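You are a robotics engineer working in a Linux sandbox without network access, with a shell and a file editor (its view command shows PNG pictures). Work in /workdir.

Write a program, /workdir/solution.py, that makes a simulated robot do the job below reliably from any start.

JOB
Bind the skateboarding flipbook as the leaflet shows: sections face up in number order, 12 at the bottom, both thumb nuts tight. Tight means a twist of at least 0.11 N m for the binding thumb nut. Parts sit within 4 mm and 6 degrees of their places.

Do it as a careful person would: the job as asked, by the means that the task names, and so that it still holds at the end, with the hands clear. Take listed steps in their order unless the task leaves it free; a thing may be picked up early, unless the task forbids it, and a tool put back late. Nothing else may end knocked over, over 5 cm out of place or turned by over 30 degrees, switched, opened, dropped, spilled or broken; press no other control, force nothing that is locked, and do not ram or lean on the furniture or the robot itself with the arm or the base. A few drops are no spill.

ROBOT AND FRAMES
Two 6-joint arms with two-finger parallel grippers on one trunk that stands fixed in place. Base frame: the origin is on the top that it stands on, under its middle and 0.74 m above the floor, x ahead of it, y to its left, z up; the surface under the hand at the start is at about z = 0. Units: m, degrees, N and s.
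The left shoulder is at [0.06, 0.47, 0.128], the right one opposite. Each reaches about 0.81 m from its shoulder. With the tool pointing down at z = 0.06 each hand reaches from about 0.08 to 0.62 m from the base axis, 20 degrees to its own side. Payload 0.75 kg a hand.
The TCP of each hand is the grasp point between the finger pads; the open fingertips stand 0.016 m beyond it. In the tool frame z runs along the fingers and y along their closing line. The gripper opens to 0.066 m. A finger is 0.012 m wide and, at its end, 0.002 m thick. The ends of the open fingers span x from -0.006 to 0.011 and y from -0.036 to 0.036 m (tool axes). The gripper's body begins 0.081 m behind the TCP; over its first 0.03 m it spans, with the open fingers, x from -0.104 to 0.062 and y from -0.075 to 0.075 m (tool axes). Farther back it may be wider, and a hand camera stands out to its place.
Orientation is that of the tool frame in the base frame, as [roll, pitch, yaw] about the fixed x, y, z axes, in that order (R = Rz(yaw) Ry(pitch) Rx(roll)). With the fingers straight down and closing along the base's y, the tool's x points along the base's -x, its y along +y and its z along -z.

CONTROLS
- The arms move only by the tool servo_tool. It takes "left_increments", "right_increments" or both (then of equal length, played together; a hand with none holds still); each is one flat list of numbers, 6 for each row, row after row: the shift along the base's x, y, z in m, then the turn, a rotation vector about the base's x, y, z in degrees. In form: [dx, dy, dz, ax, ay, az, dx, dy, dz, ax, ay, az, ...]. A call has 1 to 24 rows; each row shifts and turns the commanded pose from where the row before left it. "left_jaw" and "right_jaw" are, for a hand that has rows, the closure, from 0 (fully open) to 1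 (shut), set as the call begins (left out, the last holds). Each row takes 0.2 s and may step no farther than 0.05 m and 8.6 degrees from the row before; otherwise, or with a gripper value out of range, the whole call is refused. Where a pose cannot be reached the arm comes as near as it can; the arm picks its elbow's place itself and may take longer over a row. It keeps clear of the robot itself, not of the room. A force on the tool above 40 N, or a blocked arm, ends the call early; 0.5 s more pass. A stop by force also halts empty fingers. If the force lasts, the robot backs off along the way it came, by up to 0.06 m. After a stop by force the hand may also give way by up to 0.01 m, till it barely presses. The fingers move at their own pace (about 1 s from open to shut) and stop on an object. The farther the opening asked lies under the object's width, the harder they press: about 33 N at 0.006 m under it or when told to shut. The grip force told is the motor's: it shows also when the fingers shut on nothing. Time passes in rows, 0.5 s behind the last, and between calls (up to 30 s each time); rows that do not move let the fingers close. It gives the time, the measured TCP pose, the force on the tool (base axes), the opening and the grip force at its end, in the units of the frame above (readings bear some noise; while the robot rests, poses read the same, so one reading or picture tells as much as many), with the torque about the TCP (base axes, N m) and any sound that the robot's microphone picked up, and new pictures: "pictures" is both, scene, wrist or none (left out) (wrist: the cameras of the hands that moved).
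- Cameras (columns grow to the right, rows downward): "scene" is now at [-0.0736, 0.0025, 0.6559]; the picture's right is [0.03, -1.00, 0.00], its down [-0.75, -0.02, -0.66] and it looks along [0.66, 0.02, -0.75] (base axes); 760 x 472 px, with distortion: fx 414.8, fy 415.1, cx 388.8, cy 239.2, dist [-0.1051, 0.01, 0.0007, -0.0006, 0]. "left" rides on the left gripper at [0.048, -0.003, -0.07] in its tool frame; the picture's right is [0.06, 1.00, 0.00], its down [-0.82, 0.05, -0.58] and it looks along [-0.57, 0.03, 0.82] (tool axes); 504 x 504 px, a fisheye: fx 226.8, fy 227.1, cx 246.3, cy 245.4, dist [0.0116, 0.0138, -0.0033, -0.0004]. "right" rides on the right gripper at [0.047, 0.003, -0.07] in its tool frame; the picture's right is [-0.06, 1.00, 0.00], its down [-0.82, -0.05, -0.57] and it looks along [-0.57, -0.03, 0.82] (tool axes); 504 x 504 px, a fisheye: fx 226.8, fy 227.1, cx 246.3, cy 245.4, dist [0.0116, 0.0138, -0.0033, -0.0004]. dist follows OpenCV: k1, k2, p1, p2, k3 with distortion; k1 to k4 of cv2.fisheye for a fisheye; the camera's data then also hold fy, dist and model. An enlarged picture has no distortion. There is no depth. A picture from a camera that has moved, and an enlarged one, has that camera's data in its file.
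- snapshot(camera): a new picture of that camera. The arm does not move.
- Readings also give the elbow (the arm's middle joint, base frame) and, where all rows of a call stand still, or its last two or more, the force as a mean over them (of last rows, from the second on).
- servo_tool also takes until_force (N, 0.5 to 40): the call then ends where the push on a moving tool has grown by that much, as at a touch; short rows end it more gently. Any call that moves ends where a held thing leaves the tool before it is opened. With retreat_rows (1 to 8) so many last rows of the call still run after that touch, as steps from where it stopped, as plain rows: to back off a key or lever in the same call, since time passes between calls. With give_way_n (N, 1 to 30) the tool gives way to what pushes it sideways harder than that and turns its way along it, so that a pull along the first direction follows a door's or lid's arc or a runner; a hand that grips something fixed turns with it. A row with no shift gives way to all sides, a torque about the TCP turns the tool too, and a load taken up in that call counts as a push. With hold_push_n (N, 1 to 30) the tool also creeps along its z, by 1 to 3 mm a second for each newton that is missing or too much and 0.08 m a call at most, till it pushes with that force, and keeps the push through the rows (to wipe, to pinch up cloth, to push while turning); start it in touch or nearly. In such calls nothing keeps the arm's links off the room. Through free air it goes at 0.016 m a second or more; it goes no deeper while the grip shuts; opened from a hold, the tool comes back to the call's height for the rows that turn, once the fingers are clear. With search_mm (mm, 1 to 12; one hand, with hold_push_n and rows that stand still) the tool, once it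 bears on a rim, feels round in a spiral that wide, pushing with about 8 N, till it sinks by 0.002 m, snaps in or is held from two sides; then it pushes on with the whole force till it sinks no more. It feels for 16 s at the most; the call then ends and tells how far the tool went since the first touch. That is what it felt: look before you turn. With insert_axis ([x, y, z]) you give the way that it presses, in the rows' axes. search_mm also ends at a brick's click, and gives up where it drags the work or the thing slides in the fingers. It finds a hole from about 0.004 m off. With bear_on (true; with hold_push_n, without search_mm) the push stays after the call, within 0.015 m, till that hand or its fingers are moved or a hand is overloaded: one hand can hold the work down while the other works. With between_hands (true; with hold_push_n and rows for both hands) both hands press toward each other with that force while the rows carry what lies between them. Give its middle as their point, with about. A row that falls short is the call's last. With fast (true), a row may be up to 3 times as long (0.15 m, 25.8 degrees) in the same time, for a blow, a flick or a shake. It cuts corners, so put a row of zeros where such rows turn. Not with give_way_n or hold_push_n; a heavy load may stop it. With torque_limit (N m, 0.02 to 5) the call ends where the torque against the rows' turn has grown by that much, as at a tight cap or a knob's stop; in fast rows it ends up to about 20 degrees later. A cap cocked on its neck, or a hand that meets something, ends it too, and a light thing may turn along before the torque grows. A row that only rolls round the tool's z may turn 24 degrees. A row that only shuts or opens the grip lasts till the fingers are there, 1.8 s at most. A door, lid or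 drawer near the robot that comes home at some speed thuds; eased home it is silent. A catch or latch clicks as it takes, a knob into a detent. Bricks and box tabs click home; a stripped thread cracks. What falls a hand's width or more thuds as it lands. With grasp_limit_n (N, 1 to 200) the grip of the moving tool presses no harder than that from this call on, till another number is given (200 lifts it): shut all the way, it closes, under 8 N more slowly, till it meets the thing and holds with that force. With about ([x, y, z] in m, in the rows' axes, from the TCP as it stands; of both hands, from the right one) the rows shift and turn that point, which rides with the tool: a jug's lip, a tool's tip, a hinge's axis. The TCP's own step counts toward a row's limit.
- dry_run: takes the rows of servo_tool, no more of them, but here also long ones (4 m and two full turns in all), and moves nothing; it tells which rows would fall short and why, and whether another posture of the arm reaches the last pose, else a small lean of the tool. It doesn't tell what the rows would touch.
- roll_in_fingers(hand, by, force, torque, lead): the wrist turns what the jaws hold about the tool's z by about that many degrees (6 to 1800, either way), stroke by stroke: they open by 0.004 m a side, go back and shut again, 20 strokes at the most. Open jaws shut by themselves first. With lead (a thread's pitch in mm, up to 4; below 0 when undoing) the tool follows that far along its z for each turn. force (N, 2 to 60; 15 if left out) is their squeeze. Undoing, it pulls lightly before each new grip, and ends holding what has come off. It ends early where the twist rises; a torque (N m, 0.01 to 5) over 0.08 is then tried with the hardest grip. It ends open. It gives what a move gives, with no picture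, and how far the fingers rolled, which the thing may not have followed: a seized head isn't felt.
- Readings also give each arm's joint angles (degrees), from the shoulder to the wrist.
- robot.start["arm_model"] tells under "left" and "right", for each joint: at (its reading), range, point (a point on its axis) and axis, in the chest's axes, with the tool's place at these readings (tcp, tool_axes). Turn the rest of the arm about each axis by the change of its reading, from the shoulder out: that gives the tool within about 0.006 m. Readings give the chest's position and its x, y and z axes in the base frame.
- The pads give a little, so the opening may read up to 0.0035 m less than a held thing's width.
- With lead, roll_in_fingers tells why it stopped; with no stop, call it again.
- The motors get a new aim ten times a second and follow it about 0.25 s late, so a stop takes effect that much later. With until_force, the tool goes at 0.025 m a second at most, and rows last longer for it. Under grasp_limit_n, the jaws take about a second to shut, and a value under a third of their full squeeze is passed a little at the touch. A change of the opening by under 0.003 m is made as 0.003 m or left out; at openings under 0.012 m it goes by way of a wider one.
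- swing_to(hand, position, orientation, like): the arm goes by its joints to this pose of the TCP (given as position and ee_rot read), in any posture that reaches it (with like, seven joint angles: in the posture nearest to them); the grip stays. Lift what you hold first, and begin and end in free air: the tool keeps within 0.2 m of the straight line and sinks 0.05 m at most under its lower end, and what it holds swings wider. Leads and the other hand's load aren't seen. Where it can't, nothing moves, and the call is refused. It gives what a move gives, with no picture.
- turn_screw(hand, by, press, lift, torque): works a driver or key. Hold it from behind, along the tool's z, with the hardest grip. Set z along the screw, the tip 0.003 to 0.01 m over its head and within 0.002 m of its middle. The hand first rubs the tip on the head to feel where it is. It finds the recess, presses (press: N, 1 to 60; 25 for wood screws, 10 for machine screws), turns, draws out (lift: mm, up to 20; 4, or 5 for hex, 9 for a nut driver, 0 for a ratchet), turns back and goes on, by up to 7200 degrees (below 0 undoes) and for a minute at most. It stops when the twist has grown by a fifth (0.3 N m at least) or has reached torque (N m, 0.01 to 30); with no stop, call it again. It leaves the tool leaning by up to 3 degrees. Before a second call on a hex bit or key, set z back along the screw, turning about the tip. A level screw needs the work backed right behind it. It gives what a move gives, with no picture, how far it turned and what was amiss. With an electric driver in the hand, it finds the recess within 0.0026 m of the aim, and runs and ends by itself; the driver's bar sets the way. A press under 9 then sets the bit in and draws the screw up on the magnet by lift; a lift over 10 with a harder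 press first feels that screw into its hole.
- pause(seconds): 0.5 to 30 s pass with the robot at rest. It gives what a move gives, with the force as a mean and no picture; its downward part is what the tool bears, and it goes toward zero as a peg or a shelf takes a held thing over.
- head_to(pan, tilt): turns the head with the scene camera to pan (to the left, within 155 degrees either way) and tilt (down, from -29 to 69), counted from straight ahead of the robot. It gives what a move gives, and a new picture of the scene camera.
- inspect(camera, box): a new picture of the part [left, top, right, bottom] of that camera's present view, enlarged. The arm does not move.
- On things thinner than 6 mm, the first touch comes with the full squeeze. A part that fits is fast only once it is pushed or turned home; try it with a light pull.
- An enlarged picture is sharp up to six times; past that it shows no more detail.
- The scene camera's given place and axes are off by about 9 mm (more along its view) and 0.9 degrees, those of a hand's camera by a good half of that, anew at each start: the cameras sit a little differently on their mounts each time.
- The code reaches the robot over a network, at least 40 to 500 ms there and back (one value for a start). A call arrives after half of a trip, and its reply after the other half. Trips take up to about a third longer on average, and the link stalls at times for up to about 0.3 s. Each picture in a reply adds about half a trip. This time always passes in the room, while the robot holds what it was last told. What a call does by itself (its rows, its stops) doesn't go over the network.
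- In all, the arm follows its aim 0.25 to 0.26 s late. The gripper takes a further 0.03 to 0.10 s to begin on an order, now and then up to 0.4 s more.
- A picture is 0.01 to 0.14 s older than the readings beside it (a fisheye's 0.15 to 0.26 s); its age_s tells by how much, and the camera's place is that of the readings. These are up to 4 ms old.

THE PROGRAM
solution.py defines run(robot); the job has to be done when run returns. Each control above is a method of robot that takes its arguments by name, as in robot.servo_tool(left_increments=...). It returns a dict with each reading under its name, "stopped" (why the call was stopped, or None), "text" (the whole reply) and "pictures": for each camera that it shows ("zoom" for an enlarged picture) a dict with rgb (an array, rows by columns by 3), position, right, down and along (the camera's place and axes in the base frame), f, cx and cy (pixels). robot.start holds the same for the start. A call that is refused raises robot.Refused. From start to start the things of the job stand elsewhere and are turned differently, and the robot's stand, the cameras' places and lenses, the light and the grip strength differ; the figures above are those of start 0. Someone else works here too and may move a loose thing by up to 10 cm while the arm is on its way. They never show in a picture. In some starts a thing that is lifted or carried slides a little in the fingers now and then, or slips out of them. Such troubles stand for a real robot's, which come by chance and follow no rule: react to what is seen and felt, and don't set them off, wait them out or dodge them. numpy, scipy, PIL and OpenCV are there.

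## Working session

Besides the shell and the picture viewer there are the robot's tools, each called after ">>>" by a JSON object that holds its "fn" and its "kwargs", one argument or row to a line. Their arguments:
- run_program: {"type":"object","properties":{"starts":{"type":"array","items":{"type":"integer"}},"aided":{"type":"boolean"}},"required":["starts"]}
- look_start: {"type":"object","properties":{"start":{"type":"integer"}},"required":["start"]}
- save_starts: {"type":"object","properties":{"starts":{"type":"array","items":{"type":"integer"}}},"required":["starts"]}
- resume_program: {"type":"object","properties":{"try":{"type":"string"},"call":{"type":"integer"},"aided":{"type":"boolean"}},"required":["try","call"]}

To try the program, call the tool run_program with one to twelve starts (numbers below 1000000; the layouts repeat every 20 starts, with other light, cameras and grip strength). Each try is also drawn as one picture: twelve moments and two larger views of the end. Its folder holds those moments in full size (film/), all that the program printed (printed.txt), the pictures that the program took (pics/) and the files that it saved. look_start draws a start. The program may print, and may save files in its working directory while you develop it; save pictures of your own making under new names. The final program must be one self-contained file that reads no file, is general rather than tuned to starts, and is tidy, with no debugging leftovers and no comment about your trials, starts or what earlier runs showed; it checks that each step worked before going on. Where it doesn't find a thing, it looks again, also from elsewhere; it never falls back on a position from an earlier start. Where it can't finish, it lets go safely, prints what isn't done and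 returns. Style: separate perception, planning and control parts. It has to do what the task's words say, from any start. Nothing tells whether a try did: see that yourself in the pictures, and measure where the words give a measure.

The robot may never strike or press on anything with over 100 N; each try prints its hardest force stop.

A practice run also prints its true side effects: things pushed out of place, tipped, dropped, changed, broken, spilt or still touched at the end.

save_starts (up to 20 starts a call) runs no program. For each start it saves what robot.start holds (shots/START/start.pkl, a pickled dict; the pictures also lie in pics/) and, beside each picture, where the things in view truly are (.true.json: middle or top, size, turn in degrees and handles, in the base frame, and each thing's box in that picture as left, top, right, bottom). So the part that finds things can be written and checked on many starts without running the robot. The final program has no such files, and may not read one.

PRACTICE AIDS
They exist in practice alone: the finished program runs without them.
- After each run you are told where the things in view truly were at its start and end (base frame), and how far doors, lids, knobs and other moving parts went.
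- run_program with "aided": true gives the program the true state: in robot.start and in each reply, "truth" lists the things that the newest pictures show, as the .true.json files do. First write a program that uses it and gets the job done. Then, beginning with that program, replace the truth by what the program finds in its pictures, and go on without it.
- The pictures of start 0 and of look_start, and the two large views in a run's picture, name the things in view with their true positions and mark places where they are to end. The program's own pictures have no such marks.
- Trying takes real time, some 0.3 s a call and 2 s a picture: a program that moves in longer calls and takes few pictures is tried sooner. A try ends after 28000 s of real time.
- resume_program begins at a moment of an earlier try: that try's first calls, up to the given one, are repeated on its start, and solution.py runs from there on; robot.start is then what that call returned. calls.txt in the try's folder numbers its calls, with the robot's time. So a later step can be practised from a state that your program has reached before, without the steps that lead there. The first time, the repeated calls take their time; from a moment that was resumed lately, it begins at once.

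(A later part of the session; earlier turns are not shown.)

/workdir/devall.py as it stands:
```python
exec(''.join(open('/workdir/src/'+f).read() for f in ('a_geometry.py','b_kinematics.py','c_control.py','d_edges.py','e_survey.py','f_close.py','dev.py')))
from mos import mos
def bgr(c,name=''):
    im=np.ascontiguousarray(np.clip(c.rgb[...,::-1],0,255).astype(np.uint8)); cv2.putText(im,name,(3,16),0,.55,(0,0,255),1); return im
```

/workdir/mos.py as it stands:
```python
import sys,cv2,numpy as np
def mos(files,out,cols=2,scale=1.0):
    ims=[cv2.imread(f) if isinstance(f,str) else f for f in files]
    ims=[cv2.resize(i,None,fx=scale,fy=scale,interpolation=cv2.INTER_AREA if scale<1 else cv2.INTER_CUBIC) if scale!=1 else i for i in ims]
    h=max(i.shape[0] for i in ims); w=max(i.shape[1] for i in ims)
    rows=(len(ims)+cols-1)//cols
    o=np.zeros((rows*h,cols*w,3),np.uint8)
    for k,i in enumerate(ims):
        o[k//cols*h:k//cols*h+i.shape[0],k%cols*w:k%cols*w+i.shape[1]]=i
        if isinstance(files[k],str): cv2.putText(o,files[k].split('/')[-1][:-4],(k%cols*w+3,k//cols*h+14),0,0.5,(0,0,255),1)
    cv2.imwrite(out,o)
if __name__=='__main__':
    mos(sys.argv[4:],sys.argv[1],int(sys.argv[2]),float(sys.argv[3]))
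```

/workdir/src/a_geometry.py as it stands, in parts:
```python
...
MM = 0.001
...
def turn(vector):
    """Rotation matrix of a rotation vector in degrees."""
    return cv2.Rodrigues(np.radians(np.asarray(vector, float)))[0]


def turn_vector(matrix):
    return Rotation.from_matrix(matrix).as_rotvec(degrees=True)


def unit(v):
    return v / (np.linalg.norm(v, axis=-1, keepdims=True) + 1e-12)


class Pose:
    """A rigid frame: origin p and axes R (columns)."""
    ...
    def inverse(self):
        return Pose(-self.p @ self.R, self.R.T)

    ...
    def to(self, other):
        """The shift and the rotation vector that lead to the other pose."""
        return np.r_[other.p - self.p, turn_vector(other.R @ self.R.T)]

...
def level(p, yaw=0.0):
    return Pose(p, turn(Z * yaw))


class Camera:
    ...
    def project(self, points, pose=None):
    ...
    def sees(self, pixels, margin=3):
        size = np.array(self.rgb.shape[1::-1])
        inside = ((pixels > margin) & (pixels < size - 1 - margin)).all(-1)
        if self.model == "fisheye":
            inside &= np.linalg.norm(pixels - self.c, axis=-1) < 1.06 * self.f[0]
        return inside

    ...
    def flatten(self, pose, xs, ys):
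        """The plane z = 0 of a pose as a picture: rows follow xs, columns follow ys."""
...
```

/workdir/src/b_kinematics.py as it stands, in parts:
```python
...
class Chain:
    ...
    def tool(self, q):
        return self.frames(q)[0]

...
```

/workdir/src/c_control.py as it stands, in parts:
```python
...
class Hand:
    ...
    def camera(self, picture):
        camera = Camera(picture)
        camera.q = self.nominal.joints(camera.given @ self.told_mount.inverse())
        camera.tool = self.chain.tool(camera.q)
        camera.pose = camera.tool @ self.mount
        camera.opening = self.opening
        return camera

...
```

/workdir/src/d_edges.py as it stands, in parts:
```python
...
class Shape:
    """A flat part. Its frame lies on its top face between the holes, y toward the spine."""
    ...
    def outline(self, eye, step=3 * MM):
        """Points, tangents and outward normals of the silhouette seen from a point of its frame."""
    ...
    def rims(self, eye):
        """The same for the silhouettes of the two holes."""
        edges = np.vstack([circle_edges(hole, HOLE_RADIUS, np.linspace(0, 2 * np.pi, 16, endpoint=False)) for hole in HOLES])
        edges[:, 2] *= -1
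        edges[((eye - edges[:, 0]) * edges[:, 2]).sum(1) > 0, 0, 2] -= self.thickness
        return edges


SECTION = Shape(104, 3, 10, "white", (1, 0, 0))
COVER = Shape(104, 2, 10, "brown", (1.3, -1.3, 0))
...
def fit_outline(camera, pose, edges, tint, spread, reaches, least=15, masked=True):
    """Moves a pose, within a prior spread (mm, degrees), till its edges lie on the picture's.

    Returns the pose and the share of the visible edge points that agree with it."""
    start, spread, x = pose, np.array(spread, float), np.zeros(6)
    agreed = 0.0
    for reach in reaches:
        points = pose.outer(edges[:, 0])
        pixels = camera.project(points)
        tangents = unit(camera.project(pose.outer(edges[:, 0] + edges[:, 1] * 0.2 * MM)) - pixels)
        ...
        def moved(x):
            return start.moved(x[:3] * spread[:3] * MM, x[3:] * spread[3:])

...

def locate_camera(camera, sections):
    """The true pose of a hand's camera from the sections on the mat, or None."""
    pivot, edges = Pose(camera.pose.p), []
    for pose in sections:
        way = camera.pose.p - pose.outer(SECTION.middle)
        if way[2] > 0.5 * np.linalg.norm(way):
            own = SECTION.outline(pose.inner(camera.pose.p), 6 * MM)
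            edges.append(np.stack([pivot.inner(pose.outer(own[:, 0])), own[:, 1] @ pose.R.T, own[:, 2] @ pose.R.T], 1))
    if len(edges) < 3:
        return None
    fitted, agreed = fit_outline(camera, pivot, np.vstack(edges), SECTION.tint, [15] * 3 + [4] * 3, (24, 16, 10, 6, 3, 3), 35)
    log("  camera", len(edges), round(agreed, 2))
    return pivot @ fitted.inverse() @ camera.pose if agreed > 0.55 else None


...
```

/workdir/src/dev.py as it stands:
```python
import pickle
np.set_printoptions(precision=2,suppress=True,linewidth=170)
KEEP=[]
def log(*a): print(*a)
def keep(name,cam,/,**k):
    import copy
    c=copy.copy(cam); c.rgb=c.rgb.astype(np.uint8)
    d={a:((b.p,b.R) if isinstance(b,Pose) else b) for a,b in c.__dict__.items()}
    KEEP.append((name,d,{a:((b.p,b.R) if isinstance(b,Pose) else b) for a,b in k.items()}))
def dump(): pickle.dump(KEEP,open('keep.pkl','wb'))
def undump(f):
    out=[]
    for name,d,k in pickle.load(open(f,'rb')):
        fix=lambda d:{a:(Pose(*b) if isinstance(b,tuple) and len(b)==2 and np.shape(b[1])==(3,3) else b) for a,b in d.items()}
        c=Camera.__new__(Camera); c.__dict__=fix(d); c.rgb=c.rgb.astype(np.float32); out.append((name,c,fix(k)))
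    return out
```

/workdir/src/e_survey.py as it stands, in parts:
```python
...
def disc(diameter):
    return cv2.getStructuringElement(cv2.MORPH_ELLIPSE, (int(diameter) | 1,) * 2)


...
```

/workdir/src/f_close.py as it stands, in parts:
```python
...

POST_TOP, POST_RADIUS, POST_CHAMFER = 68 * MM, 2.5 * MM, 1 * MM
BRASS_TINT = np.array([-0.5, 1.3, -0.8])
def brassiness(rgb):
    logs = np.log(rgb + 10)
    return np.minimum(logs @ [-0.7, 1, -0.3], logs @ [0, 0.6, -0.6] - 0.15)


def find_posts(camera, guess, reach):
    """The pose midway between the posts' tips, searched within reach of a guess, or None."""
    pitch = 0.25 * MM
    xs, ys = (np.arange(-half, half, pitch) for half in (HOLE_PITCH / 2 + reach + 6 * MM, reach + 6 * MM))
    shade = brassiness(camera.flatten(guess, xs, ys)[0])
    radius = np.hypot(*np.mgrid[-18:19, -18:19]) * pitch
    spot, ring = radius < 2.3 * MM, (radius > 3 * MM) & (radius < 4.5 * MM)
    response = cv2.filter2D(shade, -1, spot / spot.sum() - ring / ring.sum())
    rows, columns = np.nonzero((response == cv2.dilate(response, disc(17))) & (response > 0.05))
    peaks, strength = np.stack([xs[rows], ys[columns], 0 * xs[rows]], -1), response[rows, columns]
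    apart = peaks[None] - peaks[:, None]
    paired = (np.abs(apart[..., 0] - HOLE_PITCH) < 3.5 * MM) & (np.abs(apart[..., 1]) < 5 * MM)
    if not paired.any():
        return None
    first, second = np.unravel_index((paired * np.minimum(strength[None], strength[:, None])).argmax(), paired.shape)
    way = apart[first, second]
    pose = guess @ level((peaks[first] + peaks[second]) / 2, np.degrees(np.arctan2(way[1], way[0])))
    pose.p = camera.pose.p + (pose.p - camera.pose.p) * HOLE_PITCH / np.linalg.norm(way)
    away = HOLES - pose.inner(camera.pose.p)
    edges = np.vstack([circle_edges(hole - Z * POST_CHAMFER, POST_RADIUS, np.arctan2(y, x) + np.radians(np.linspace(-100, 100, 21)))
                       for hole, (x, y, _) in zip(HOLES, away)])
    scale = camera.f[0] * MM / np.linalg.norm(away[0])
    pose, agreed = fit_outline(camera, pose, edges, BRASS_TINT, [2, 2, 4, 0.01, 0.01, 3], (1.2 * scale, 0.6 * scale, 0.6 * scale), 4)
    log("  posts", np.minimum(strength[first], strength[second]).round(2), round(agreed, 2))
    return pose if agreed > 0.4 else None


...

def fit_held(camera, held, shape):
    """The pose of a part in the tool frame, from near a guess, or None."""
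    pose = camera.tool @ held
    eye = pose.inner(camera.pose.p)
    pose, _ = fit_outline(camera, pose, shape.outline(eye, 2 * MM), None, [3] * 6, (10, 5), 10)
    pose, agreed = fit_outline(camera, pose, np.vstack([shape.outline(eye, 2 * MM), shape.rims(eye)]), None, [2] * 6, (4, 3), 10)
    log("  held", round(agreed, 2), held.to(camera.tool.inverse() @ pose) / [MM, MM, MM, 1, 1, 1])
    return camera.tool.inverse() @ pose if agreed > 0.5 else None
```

View /workdir/pics/a.png

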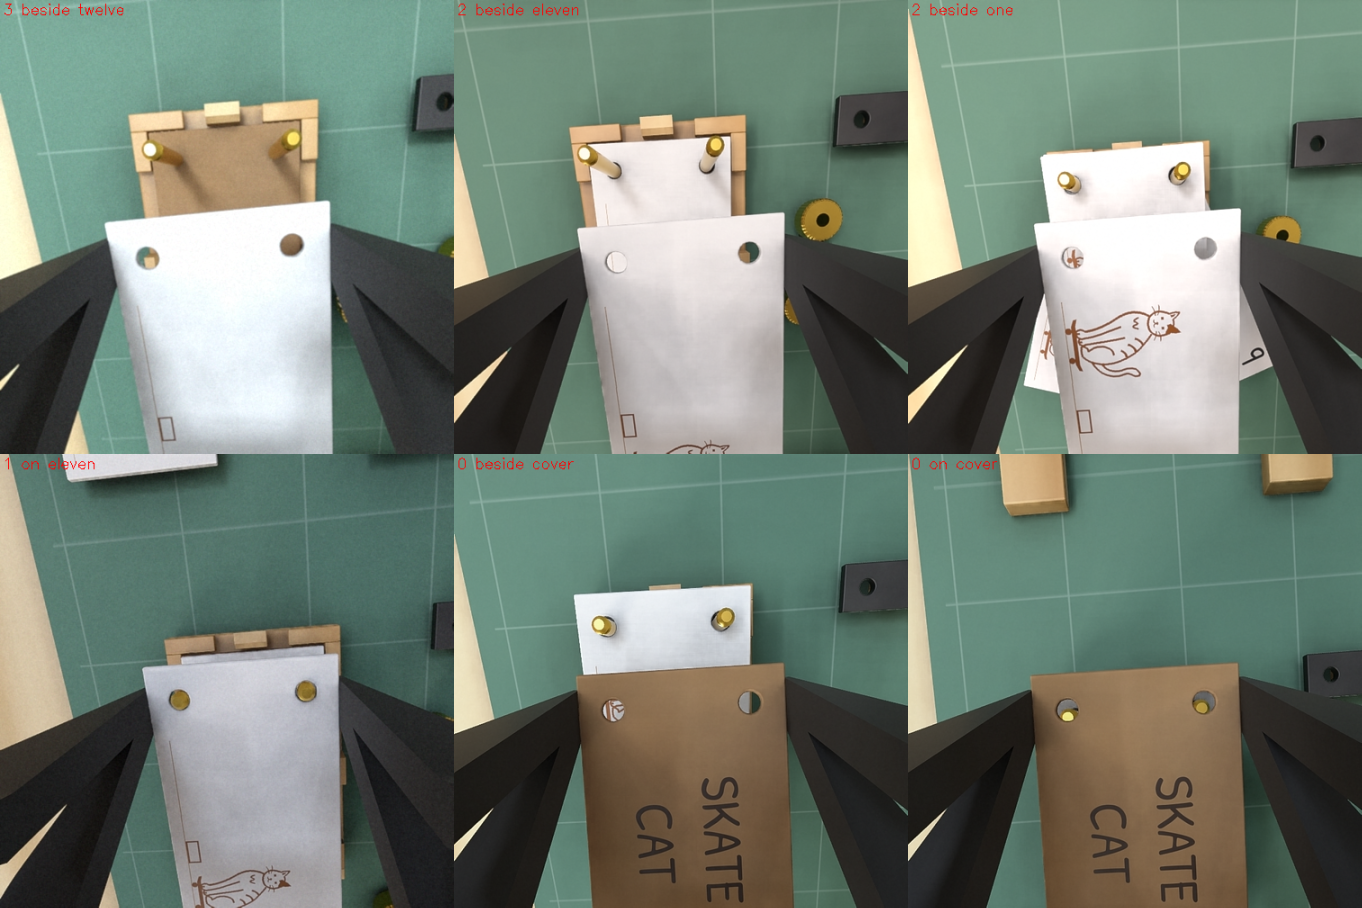

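```bash
cd /workdir; grep -v MOVED runs/012_start0/printed.txt | sed -n '/front cover right/,$p' | head -24 | cut -c1-170; grep "^grip" runs/012_start*/printed.txt | awk '{print $2,$3}' | tr '\n' ';'; python3 - <<'E'
exec(open('/workdir/devall.py').read())
for n,c,k in undump('/workdir/runs/012_start0/keep.pkl'):
    if k.get('name')=='front cover': print(n,k['held'].p/MM,turn_vector(k['held'].R.T@np.array([[0,1,0],[1,0,0],[0,0,-1.]])), c.tool.p/MM)
E
```

```text
== front cover right 446 600.6
  lying 1.0
card [-1.91  1.95  1.18  0.    0.    0.  ] False
down [-0.72 -0.69 -3.11  0.09  0.21  0.63]
grip 0.0558 12.5
  held 0.81 [ -0.56  -0.06   1.02   0.86 -12.36   1.07]
  posts 0.23 1.0
posts [ 0.95  0.71  0.68  0.    0.   -0.22] [302.77 -10.3   67.4 ]
on True [-0.43 -0.07  0.9 ] [-1.08 -0.75 -4.91 -0.16  0.13  0.72] [-1.6, -4.4, 4.4]
  held 0.87 [-0.59 -0.15  0.29 -0.6  -0.49 -0.29]
  posts 0.16 0.67
sunk [ 0.11 -0.39] [-0.25 -1.61 -2.79  0.3   0.78  0.85] ([0.31, -0.048, 0.068], -91.0, 1, [0.066, 0.07])
RETRY
  held 0.93 [ 0.39  0.05 -0.16  0.37  1.29  0.06]
  posts 0.17 0.81
posts [ 0.49 -0.47 -6.38  0.   -0.    3.37] [303.26 -10.76  61.02]
on True [-0.35 -0.34 -1.01] [-0.3  -1.4  -7.7  -0.46 -0.03  0.6 ] [0.9, -2.1, 11.6]
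  held 0.81 [  1.45  -0.1   -1.02   0.32 -12.88   0.23]
  posts 0.06 0.52
sunk [-5.42 -5.14] [-0.46 -3.02 -1.57 12.4  -0.12 -2.46] ([0.312, -0.046, 0.076], -88.0, 12, [0.064, 0.088])
RETRY
  held 0.86 [ 0.33  0.06 -0.26  0.14  0.69  0.46]
  posts 0.16 0.74
posts [-0.02 -1.14 -1.61  0.   -0.   -0.36] [303.24 -11.9   59.41]
0.0558 12.7;0.0558 12.3;0.0558 12.8;0.0555 12.6;0.0558 13.1;0.0558 13.2;0.0558 12.7;0.0558 13.5;0.0558 12.8;0.0558 12.6;0.0558 12.9;0.0558 13.3;0.0558 12.5;0.0557 12.7;0.0557 12.7;0.0556 12.4;0.0556 12.8;0.0556 14.5;0.0556 12.4;0.0556 12.3;0.0556 12.1;0.0556 12.3;0.0556 13.4;0.0556 12.4;0.0556 13.9;0.0556 12.8;0.0556 12.3;0.0557 12.7;beside [4.57 0.31 9.36] [19.9  -0.04 -0.67] [307.1  -40.55  89.71]
on [ 4.01  0.25 10.38] [32.26 -1.15  0.25] [302.96 -18.37  76.71]
beside [ 3.42  0.11 10.67] [32.75 -0.49  0.14] [305.18 -40.73  90.72]
on [ 3.81  0.15 10.51] [31.45 -0.87  0.09] [303.61 -18.12  73.57]
beside [5.25 0.06 9.49] [44.33 -1.24  0.33] [309.84 -42.91  80.87]
on [5.59 0.12 9.23] [43.63 -1.55  0.71] [302.88 -21.86  66.39]
beside [4.51 0.11 9.27] [45.48 -2.82  2.95] [303.64 -36.93  88.91]
on [4.42 1.64 7.47] [ 43.75 -12.     6.77] [303.69 -17.28  77.32]
```

```bash
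cd /workdir; python3 - <<'E'
s=open('src/d_edges.py').read()
s=s.replace("SECTION = Shape(104, 3, 10,","SECTION = Shape(104, 2.5, 10,")
s=s.replace("""            return start.moved(x[:3] * spread[:3] * MM, x[3:] * spread[3:])""","""            return start @ Pose(x[:3] * spread[:3] * MM, turn(x[3:] * spread[3:]))""")
s=s.replace("within a prior spread (mm, degrees), till","within a prior spread (mm, degrees; its own axes), till")
s=s.replace('''def locate_camera(''','''def search_outline(camera, pose, edges, turns, shifts, gap=0.5 * MM):
    """Among these turns and shifts of a pose, the one whose edges meet the most contrast."""
    logs = np.log(cv2.GaussianBlur(camera.rgb, (0, 0), 1.0) + 20)
    best = (-1, pose)
    for vector in turns:
        turned = pose @ Pose(R=turn(vector))
        sides = [turned.outer(edges[:, 0] + edges[:, 2] * side) + (shifts @ pose.R.T)[:, None] for side in (-gap, gap)]
        inner, outer = (np.float32(camera.project(points)) for points in sides)
        inside, outside = (cv2.remap(logs, p[..., 0], p[..., 1], cv2.INTER_LINEAR, borderMode=cv2.BORDER_REPLICATE)
                           for p in (inner, outer))
        contrast = np.abs(inside - outside).max(-1)
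        scores = (camera.sees(inner) * contrast / (contrast + 0.08)).mean(1)
        if scores.max() > best[0]:
            best = scores.max(), turned.moved(pose.R @ shifts[scores.argmax()])
    return best[1]


def grid(xs, ys, zs):
    return np.stack(np.meshgrid(xs, ys, zs), -1).reshape(-1, 3).astype(float)


def locate_camera(''')
open('src/d_edges.py','w').write(s)
s=open('src/f_close.py').read()
s=s.replace("68 * MM, 2.5","66.7 * MM, 2.5")
s=s.replace("""    shade = brassiness(camera.flatten(guess, xs, ys)[0])
""","""    shade = cv2.morphologyEx(brassiness(camera.flatten(guess, xs, ys)[0]), cv2.MORPH_CLOSE, disc(15))  # fills the glare
""")
s=s.replace("""    return pose if agreed > 0.4 else None""","""    return pose if agreed > 0.85 else None""")
a=s.index('def fit_held')
s=s[:a]+'''def fit_held(camera, held, shape, slide=8, pivot=12):
    """The pose in the tool frame of a part that may have slid (mm) and pivoted (degrees) from a guess, or None."""
    across, up = Y * np.sign(held.R[1, 0]), unit(held.R[:, 2] * [1, 0, 1])
    pose = camera.tool @ Pose(held.p * [1, 0, 1], np.c_[across, np.cross(up, across), up])
    eye = pose.inner(camera.pose.p)
    edges = np.vstack([shape.outline(eye, 4 * MM), shape.rims(eye)])
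    shifts = grid([-0.4, 0.4], np.arange(-slide, slide + 0.1, 0.5), np.arange(-0.75 * slide, slide, 1.5)) * MM
    pose = search_outline(camera, pose, edges, grid(np.arange(-pivot, pivot + 1, 3), 0, 0), shifts)
    eye = pose.inner(camera.pose.p)
    edges = np.vstack([shape.outline(eye, 2 * MM), shape.rims(eye)])
    pose, agreed = fit_outline(camera, pose, edges, None, [0.7, 0.7, 1.5, 3, 0.6, 0.8], (5, 3, 3), 5)
    log("  held", round(agreed, 2), held.to(camera.tool.inverse() @ pose) / [MM, MM, MM, 1, 1, 1])
    return camera.tool.inverse() @ pose if agreed > 0.5 else None
'''
open('src/f_close.py','w').write(s)
E
cat > v6.py <<'E'
exec(open('devall.py').read())
import time
L=[]
def log(*a): L.append(a)
for s in range(4):
    K=undump(f'runs/012_start{s}/keep.pkl'); P=None
    for n,c,k in K:
        if n not in('beside','on'): continue
        if P is None: P=find_posts(c,level([*(c.tool@k['held']).outer(Y*.022)[:2],POST_TOP]),.006)
        L.clear(); t=time.time(); p=find_posts(c,P,.005); h=fit_held(c,k['held'],SECTION if 'card' in k['name'] else COVER)
        print(s,n,k['name'][-6:],'|',*(L[0][1:] if len(L)>1 else ['-']),p and P.to(p)[[0,1,2,5]]/[MM,MM,MM,1],'|',*L[-1][1:],round(time.time()-t,1))
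E
python3 v6.py
```

```text
0 beside twelve | 0.19 1.0 [-0.01 -0.   -0.02 -0.01] | 0.93 [-0.5   1.52 -0.11 -0.26 -0.17  1.11] 0.1
0 on twelve | 0.26 0.86 [-0.1  -0.61 -0.56 -0.  ] | 0.9 [ 0.05 -0.03  0.03 -0.15 -0.02 -0.06] 0.2
0 beside eleven | 0.21 1.0 [-0.13 -0.64 -0.42 -0.26] | 0.84 [-0.34 -0.65 -0.47 -0.04  0.05 -0.59] 0.2
0 on eleven | 0.27 0.95 [-0.05 -0.39 -0.44 -0.13] | 0.68 [ 0.01  0.13  0.09  0.78 -0.08  0.23] 0.2
0 beside on ten | 0.15 1.0 [-0.57 -0.51 -1.41  0.09] | 0.83 [ 0.21  0.96  0.26  0.04  0.12 -0.81] 0.2
0 on on ten | 0.25 0.86 [-0.18 -0.97 -2.05  0.41] | 0.83 [-0.07 -0.09 -0.02 -0.47 -0.11 -0.15] 0.2
0 beside on ten | - None | 0.82 [ -0.85   0.2   -1.5   -2.75 -20.36   0.07] 0.2
0 on on ten | 0.12 0.48 None | 0.9 [-2.69  0.07 -4.3   1.59 -9.56 -0.1 ] 0.2
0 beside on ten | 0.18 1.0 [ 0.04  1.06 -2.35  0.72] | 0.8 [-3.89 -0.15 -4.15 -0.64  0.18 -0.79] 0.2
0 on on ten | 0.27 1.0 [ 0.06  2.26 -1.84  0.42] | 0.82 [ 0.34  0.11  0.23  0.52 -0.07  0.56] 0.2
0 beside n nine | 0.16 1.0 [-0.56  0.09 -0.73  0.14] | 0.85 [ 0.56  1.62  0.22  0.52  0.8  -1.08] 0.2
0 on n nine | 0.25 1.0 [-0.38  0.2  -1.65  0.42] | 0.79 [-0.23  0.    0.   -0.1   0.11 -0.09] 0.2
0 beside  eight | 0.21 1.0 [-0.38  0.21 -0.24 -0.09] | 0.85 [-0.45  2.51 -0.45 -1.03  0.25  1.28] 0.2
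0 on  eight | 0.27 1.0 [-0.18 -0.16  0.21 -0.14] | 0.67 [ 0.24 -0.06  0.14 -0.46 -0.09 -0.14] 0.2
0 beside  seven | 0.16 1.0 [-0.67 -0.46 -1.04 -0.24] | 0.83 [ 0.17  0.22 -0.05 -0.09  0.1  -0.05] 0.2
0 on  seven | 0.24 0.98 [-0.13  0.   -3.41  0.24] | 0.83 [-0.29 -0.06  0.05 -0.54  0.12 -0.25] 0.2
0 beside on six | 0.25 1.0 [ 0.98 -0.25 -0.52 -0.52] | 0.88 [-0.38 -1.5  -0.54 -0.39  0.06 -1.16] 0.2
0 on on six | 0.28 1.0 [ 1.11 -0.55 -0.27 -0.89] | 0.72 [ 0.83  0.3   0.61  2.78 -0.07  0.8 ] 0.2
0 beside n five | 0.2 1.0 [ 0.46 -0.16 -1.42 -0.3 ] | 0.96 [ 0.65 -1.64  0.54  0.46  0.    0.01] 0.2
0 on n five | 0.25 1.0 [ 0.39  0.25 -1.02 -0.13] | 0.86 [-0.08  0.16 -0.18  1.23  0.06  0.44] 0.2
0 beside n four | 0.21 1.0 [ 0.52  0.13 -1.68 -0.12] | 0.88 [-0.02  0.98  0.01 -0.12  0.16 -0.7 ] 0.2
0 on n four | 0.25 1.0 [ 0.3   0.27 -0.81  0.08] | 0.84 [-0.19  0.01  0.07 -0.09  0.19 -0.1 ] 0.2
0 beside  three | 0.24 1.0 [ 0.29  0.11 -0.21  0.  ] | 0.92 [-0.4  -0.39  0.12  0.02 -0.25 -0.23] 0.2
0 on  three | 0.26 0.86 [ 0.6  -0.04 -0.48 -0.39] | 0.78 [0.62 0.23 0.09 1.1  0.27 0.49] 0.2
0 beside  three | - None | 0.86 [ 0.29  0.11 -0.11  0.93  3.46  1.51] 0.2
0 on  three | 0.2 0.5 None | 0.8 [ 0.65  0.02 -0.03  0.05  0.48 -0.22] 0.2
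0 beside  three | - None | 0.87 [ 0.29  0.03 -0.31  0.1   4.28  0.11] 0.1
0 on  three | 0.25 0.86 [ 0.55  0.34 -2.63 -0.13] | 0.8 [ 0.09 -0.06 -0.03 -0.35  0.28  0.08] 0.2
0 beside on two | 0.23 1.0 [ 0.85  0.01 -1.39 -0.04] | 0.89 [ 0.33 -0.68 -0.21  0.11  1.58  0.54] 0.2
0 on on two | 0.26 1.0 [ 0.99  0.11 -1.57  0.15] | 0.85 [-0.3  -0.09  0.13 -1.02  0.07 -0.39] 0.2
0 beside on one | 0.27 1.0 [-0.36 -0.34 -0.75  0.01] | 0.83 [-0.2   0.35 -0.06 -0.14 -0.07  0.25] 0.2
0 on on one | 0.27 0.98 [-0.17  0.2   0.28 -0.06] | 0.79 [0.43 0.15 0.09 1.15 0.18 0.37] 0.2
0 beside  cover | 0.26 1.0 [ 0.59  0.37 -0.08 -0.21] | 0.88 [ -0.84  -0.13   0.79  -0.11 -12.36   0.74] 0.2
0 on  cover | 0.14 0.67 None | 0.88 [-0.59 -0.17  0.29 -0.82 -0.49 -0.41] 0.2
0 beside  cover | 0.22 1.0 [ 0.03 -0.85  0.05 -0.46] | 0.94 [ 0.4   0.01 -0.18 -0.1   1.32 -0.15] 0.2
0 on  cover | - None | 0.8 [  1.47  -0.09  -1.12  -0.03 -12.72   0.12] 0.1
0 beside  cover | 0.19 1.0 [ 0.23 -3.1  -2.15 -0.59] | 0.84 [ 0.33  0.03 -0.24 -0.21  0.66  0.22] 0.2
0 on  cover | 0.13 0.98 [ 0.44 -1.83 -1.29 -0.21] | 0.81 [-1.08 -0.08  0.01 -0.55 -1.82  1.84] 0.2
0 beside  cover | - None | 0.34 [ 1.52  0.25 -1.28 -2.16  0.59 -2.39] 0.2
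0 on  cover | - None | 0.21 [  3.57  -1.76  -5.23  -8.83   6.59 -10.2 ] 0.2
1 beside twelve | 0.18 1.0 [-0.01 -0.   -0.05 -0.01] | 0.95 [ 0.43 -0.38  0.26  0.04 -0.17 -0.69] 0.1
1 on twelve | 0.26 1.0 [-0.73 -0.04  0.87 -0.15] | 0.84 [-0.05  0.06  0.28  0.99 -0.04  0.29] 0.2
1 beside eleven | 0.19 1.0 [-0.88 -0.41 -0.87 -0.09] | 0.84 [ 0.16 -0.44 -0.21 -0.38 -0.12 -0.34] 0.2
1 on eleven | 0.27 0.9 [-0.42 -0.55  0.67 -0.38] | 0.72 [-0.33  0.11  0.09  0.66 -0.05  0.28] 0.2
1 beside eleven | 0.15 0.71 None | 0.52 [ -0.04  -1.44  -3.67 -11.22  17.26  -1.65] 0.2
2 beside twelve | 0.14 1.0 [ 0. -0.  0. -0.] | 0.91 [-0.26  0.64  0.09 -0.07 -0.24  0.66] 0.1
2 on twelve | 0.23 0.81 None | 0.89 [ 0.1   0.   -0.1  -0.29  0.16 -0.08] 0.2
2 beside twelve | - None | 0.9 [ 0.18 -0.04  0.09 -0.22  0.62  0.08] 0.1
2 on twelve | 0.22 0.88 [ 0.41 -0.21 -1.09 -0.26] | 0.84 [ 0.07  0.01 -0.14 -0.1   0.19  0.03] 0.2
2 beside eleven | 0.11 0.9 [-0.02 -0.77 -0.09  0.08] | 0.97 [-0.44 -0.23 -0.24 -0.4  -0.33 -0.34] 0.2
2 on eleven | 0.09 0.35 None | 0.83 [  4.88   0.86 -11.63  -1.11   0.36   1.65] 0.2
2 beside eleven | 0.12 0.9 [-0.08 -0.81 -0.31  0.02] | 0.82 [ 3.59 -2.52 -7.82  1.43  6.64  0.34] 0.1
2 on eleven | 0.15 0.83 None | 0.79 [ 1.71 -2.93 -6.98 -2.2   2.87 -0.82] 0.2
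2 beside eleven | 0.13 0.83 None | 0.84 [ 0.2  -1.26 -6.2   9.04  4.19  0.52] 0.2
2 on eleven | 0.15 1.0 [-1.42  4.78  4.74  1.6 ] | 0.8 [ 1.53 -2.63 -7.53 -0.45  4.66 -0.64] 0.1
2 beside eleven | 0.2 1.0 [-0.15  1.08 -0.4   0.15] | 0.96 [ 2.47 -2.66 -7.97 -0.59  6.25 -0.63] 0.2
2 on eleven | 0.09 0.0 None | 0.94 [ 2.41 -2.5  -6.13 -0.47  0.81 -0.19] 0.1
2 beside on ten | 0.06 0.95 [-1.17  3.74  6.67  0.26] | 0.93 [ 0.29 -0.93  0.51  0.44  0.44 -0.13] 0.1
2 on on ten | - None | 0.83 [-0.01 -0.02 -0.07 -0.06 -0.03 -0.08] 0.1
2 beside n nine | - None | 0.85 [-0.07  0.21  0.11  0.1   0.24 -0.4 ] 0.1
2 on n nine | 0.06 0.45 None | 0.8 [-0.    0.06 -0.05  0.31 -0.15  0.19] 0.2
2 beside n nine | - None | 0.81 [ 0.67  0.47 -0.61  3.39 -4.39  2.6 ] 0.1
2 on n nine | 0.08 0.45 None | 0.83 [-0.19 -0.01  0.24 -0.28  0.55 -0.11] 0.1
2 beside  eight | 0.07 0.98 [-0.09  4.33  6.48  0.56] | 0.92 [-0.26 -0.19  0.34 -0.05 -0.2   0.14] 0.1
2 on  eight | - None | 0.65 [ 0.25  0.06 -0.25  0.21  0.7   0.25] 0.1
2 beside  eight | 0.14 1.0 [ 0.15 -0.86 -0.78  0.23] | 0.84 [ 0.83 -0.64 -2.17 -3.4   3.71  0.73] 0.2
2 on  eight | 0.24 0.95 [-0.1  -0.81  0.43  0.35] | 0.72 [ 0.12 -0.06  0.01 -0.8   0.36 -0.07] 0.2
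2 beside  seven | 0.16 0.98 [ 1.38 -0.23 -0.48  0.27] | 0.75 [-0.05  0.96  0.03  1.09 -0.37 -0.37] 0.1
2 on  seven | 0.25 1.0 [ 1.23 -0.49  0.29  0.36] | 0.77 [-0.12 -0.11  0.12 -0.83  0.21 -0.41] 0.2
2 beside on six | 0.15 0.93 [ 0.27 -0.77 -0.44  0.16] | 0.79 [-0.34 -1.22  0.49  0.05 -0.88 -1.09] 0.2
2 on on six | 0.23 1.0 [-0.18 -0.7   0.3   0.55] | 0.67 [0.3  0.32 0.03 1.21 0.53 0.62] 0.1
2 beside n five | 0.19 0.95 [ 1.62  0.23 -0.11 -0.05] | 0.82 [-0.31  0.61  0.35  0.73 -0.26 -0.22] 0.1
2 on n five | 0.25 0.98 [ 1.83  0.29 -0.2  -0.1 ] | 0.81 [-0.08 -0.13  0.07 -0.69  0.16 -0.3 ] 0.1
2 beside n four | 0.21 1.0 [ 1.4   0.52 -0.4   0.13] | 0.83 [ 0.21  1.05  0.35  0.74 -0.23 -0.73] 0.1
2 on n four | 0.24 0.74 None | 0.81 [-0.14 -0.13  0.15 -0.89  0.35 -0.47] 0.2
2 beside n four | 0.19 1.0 [ 0.47  0.11 -0.07  0.64] | 0.86 [-1.83  0.1  -1.07 -0.75 -6.86  0.04] 0.1
2 on n four | 0.25 0.95 [ 0.84  0.16 -0.5   0.67] | 0.84 [-0.18 -0.15  0.1  -0.89  0.25 -0.49] 0.2
2 beside  three | 0.17 0.93 [-0.34 -0.06 -0.58  0.6 ] | 0.81 [ 0.36 -0.71  0.14  0.57  0.07 -0.56] 0.1
2 on  three | 0.23 1.0 [-0.18 -0.3  -0.07  0.63] | 0.71 [0.29 0.02 0.01 0.22 0.38 0.2 ] 0.2
2 beside on two | 0.22 1.0 [ 0.51  0.58 -0.24  0.84] | 0.81 [0.1  0.36 0.16 0.76 0.19 0.06] 0.2
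2 on on two | 0.25 0.93 [ 0.86  0.39 -0.19  1.02] | 0.83 [-0.1  -0.12  0.07 -0.72  0.2  -0.35] 0.2
2 beside on one | 0.18 0.98 [-0.45 -0.35 -0.32  0.42] | 0.85 [ 0.53  0.25  0.05 -0.17 -0.26  0.36] 0.2
2 on on one | 0.16 0.76 None | 0.86 [ 2.09  0.31 -8.42  0.05  0.41  0.7 ] 0.2
2 beside on one | 0.16 1.0 [-0.22 -0.92 -0.48 -0.2 ] | 0.89 [ 2.12 -1.46 -6.32  6.62 -0.28  2.13] 0.2
2 on on one | 0.08 0.62 None | 0.85 [ 2.19 -0.84 -5.94  9.43  0.91  3.32] 0.2
2 beside on one | 0.17 0.81 None | 0.84 [ 1.7  -0.43 -5.17 12.65  1.12  4.25] 0.2
2 on on one | - None | 0.89 [ 1.75 -0.31 -4.67 13.89  1.81  4.57] 0.1
2 beside on one | 0.17 0.83 None | 0.82 [ 1.56 -0.24 -4.69 14.36  1.53  4.77] 0.2
2 on on one | - None | 0.81 [ 1.62 -0.12 -4.37 14.65  1.46  4.87] 0.1
3 beside twelve | 0.12 0.95 [-0.    0.01 -0.02 -0.01] | 0.93 [-1.16 -2.36  0.3   0.3  -0.2  -1.4 ] 0.2
3 on twelve | 0.27 0.64 None | 0.54 [ 0.3  -0.4  -6.62  1.46 14.13  3.01] 0.2
```

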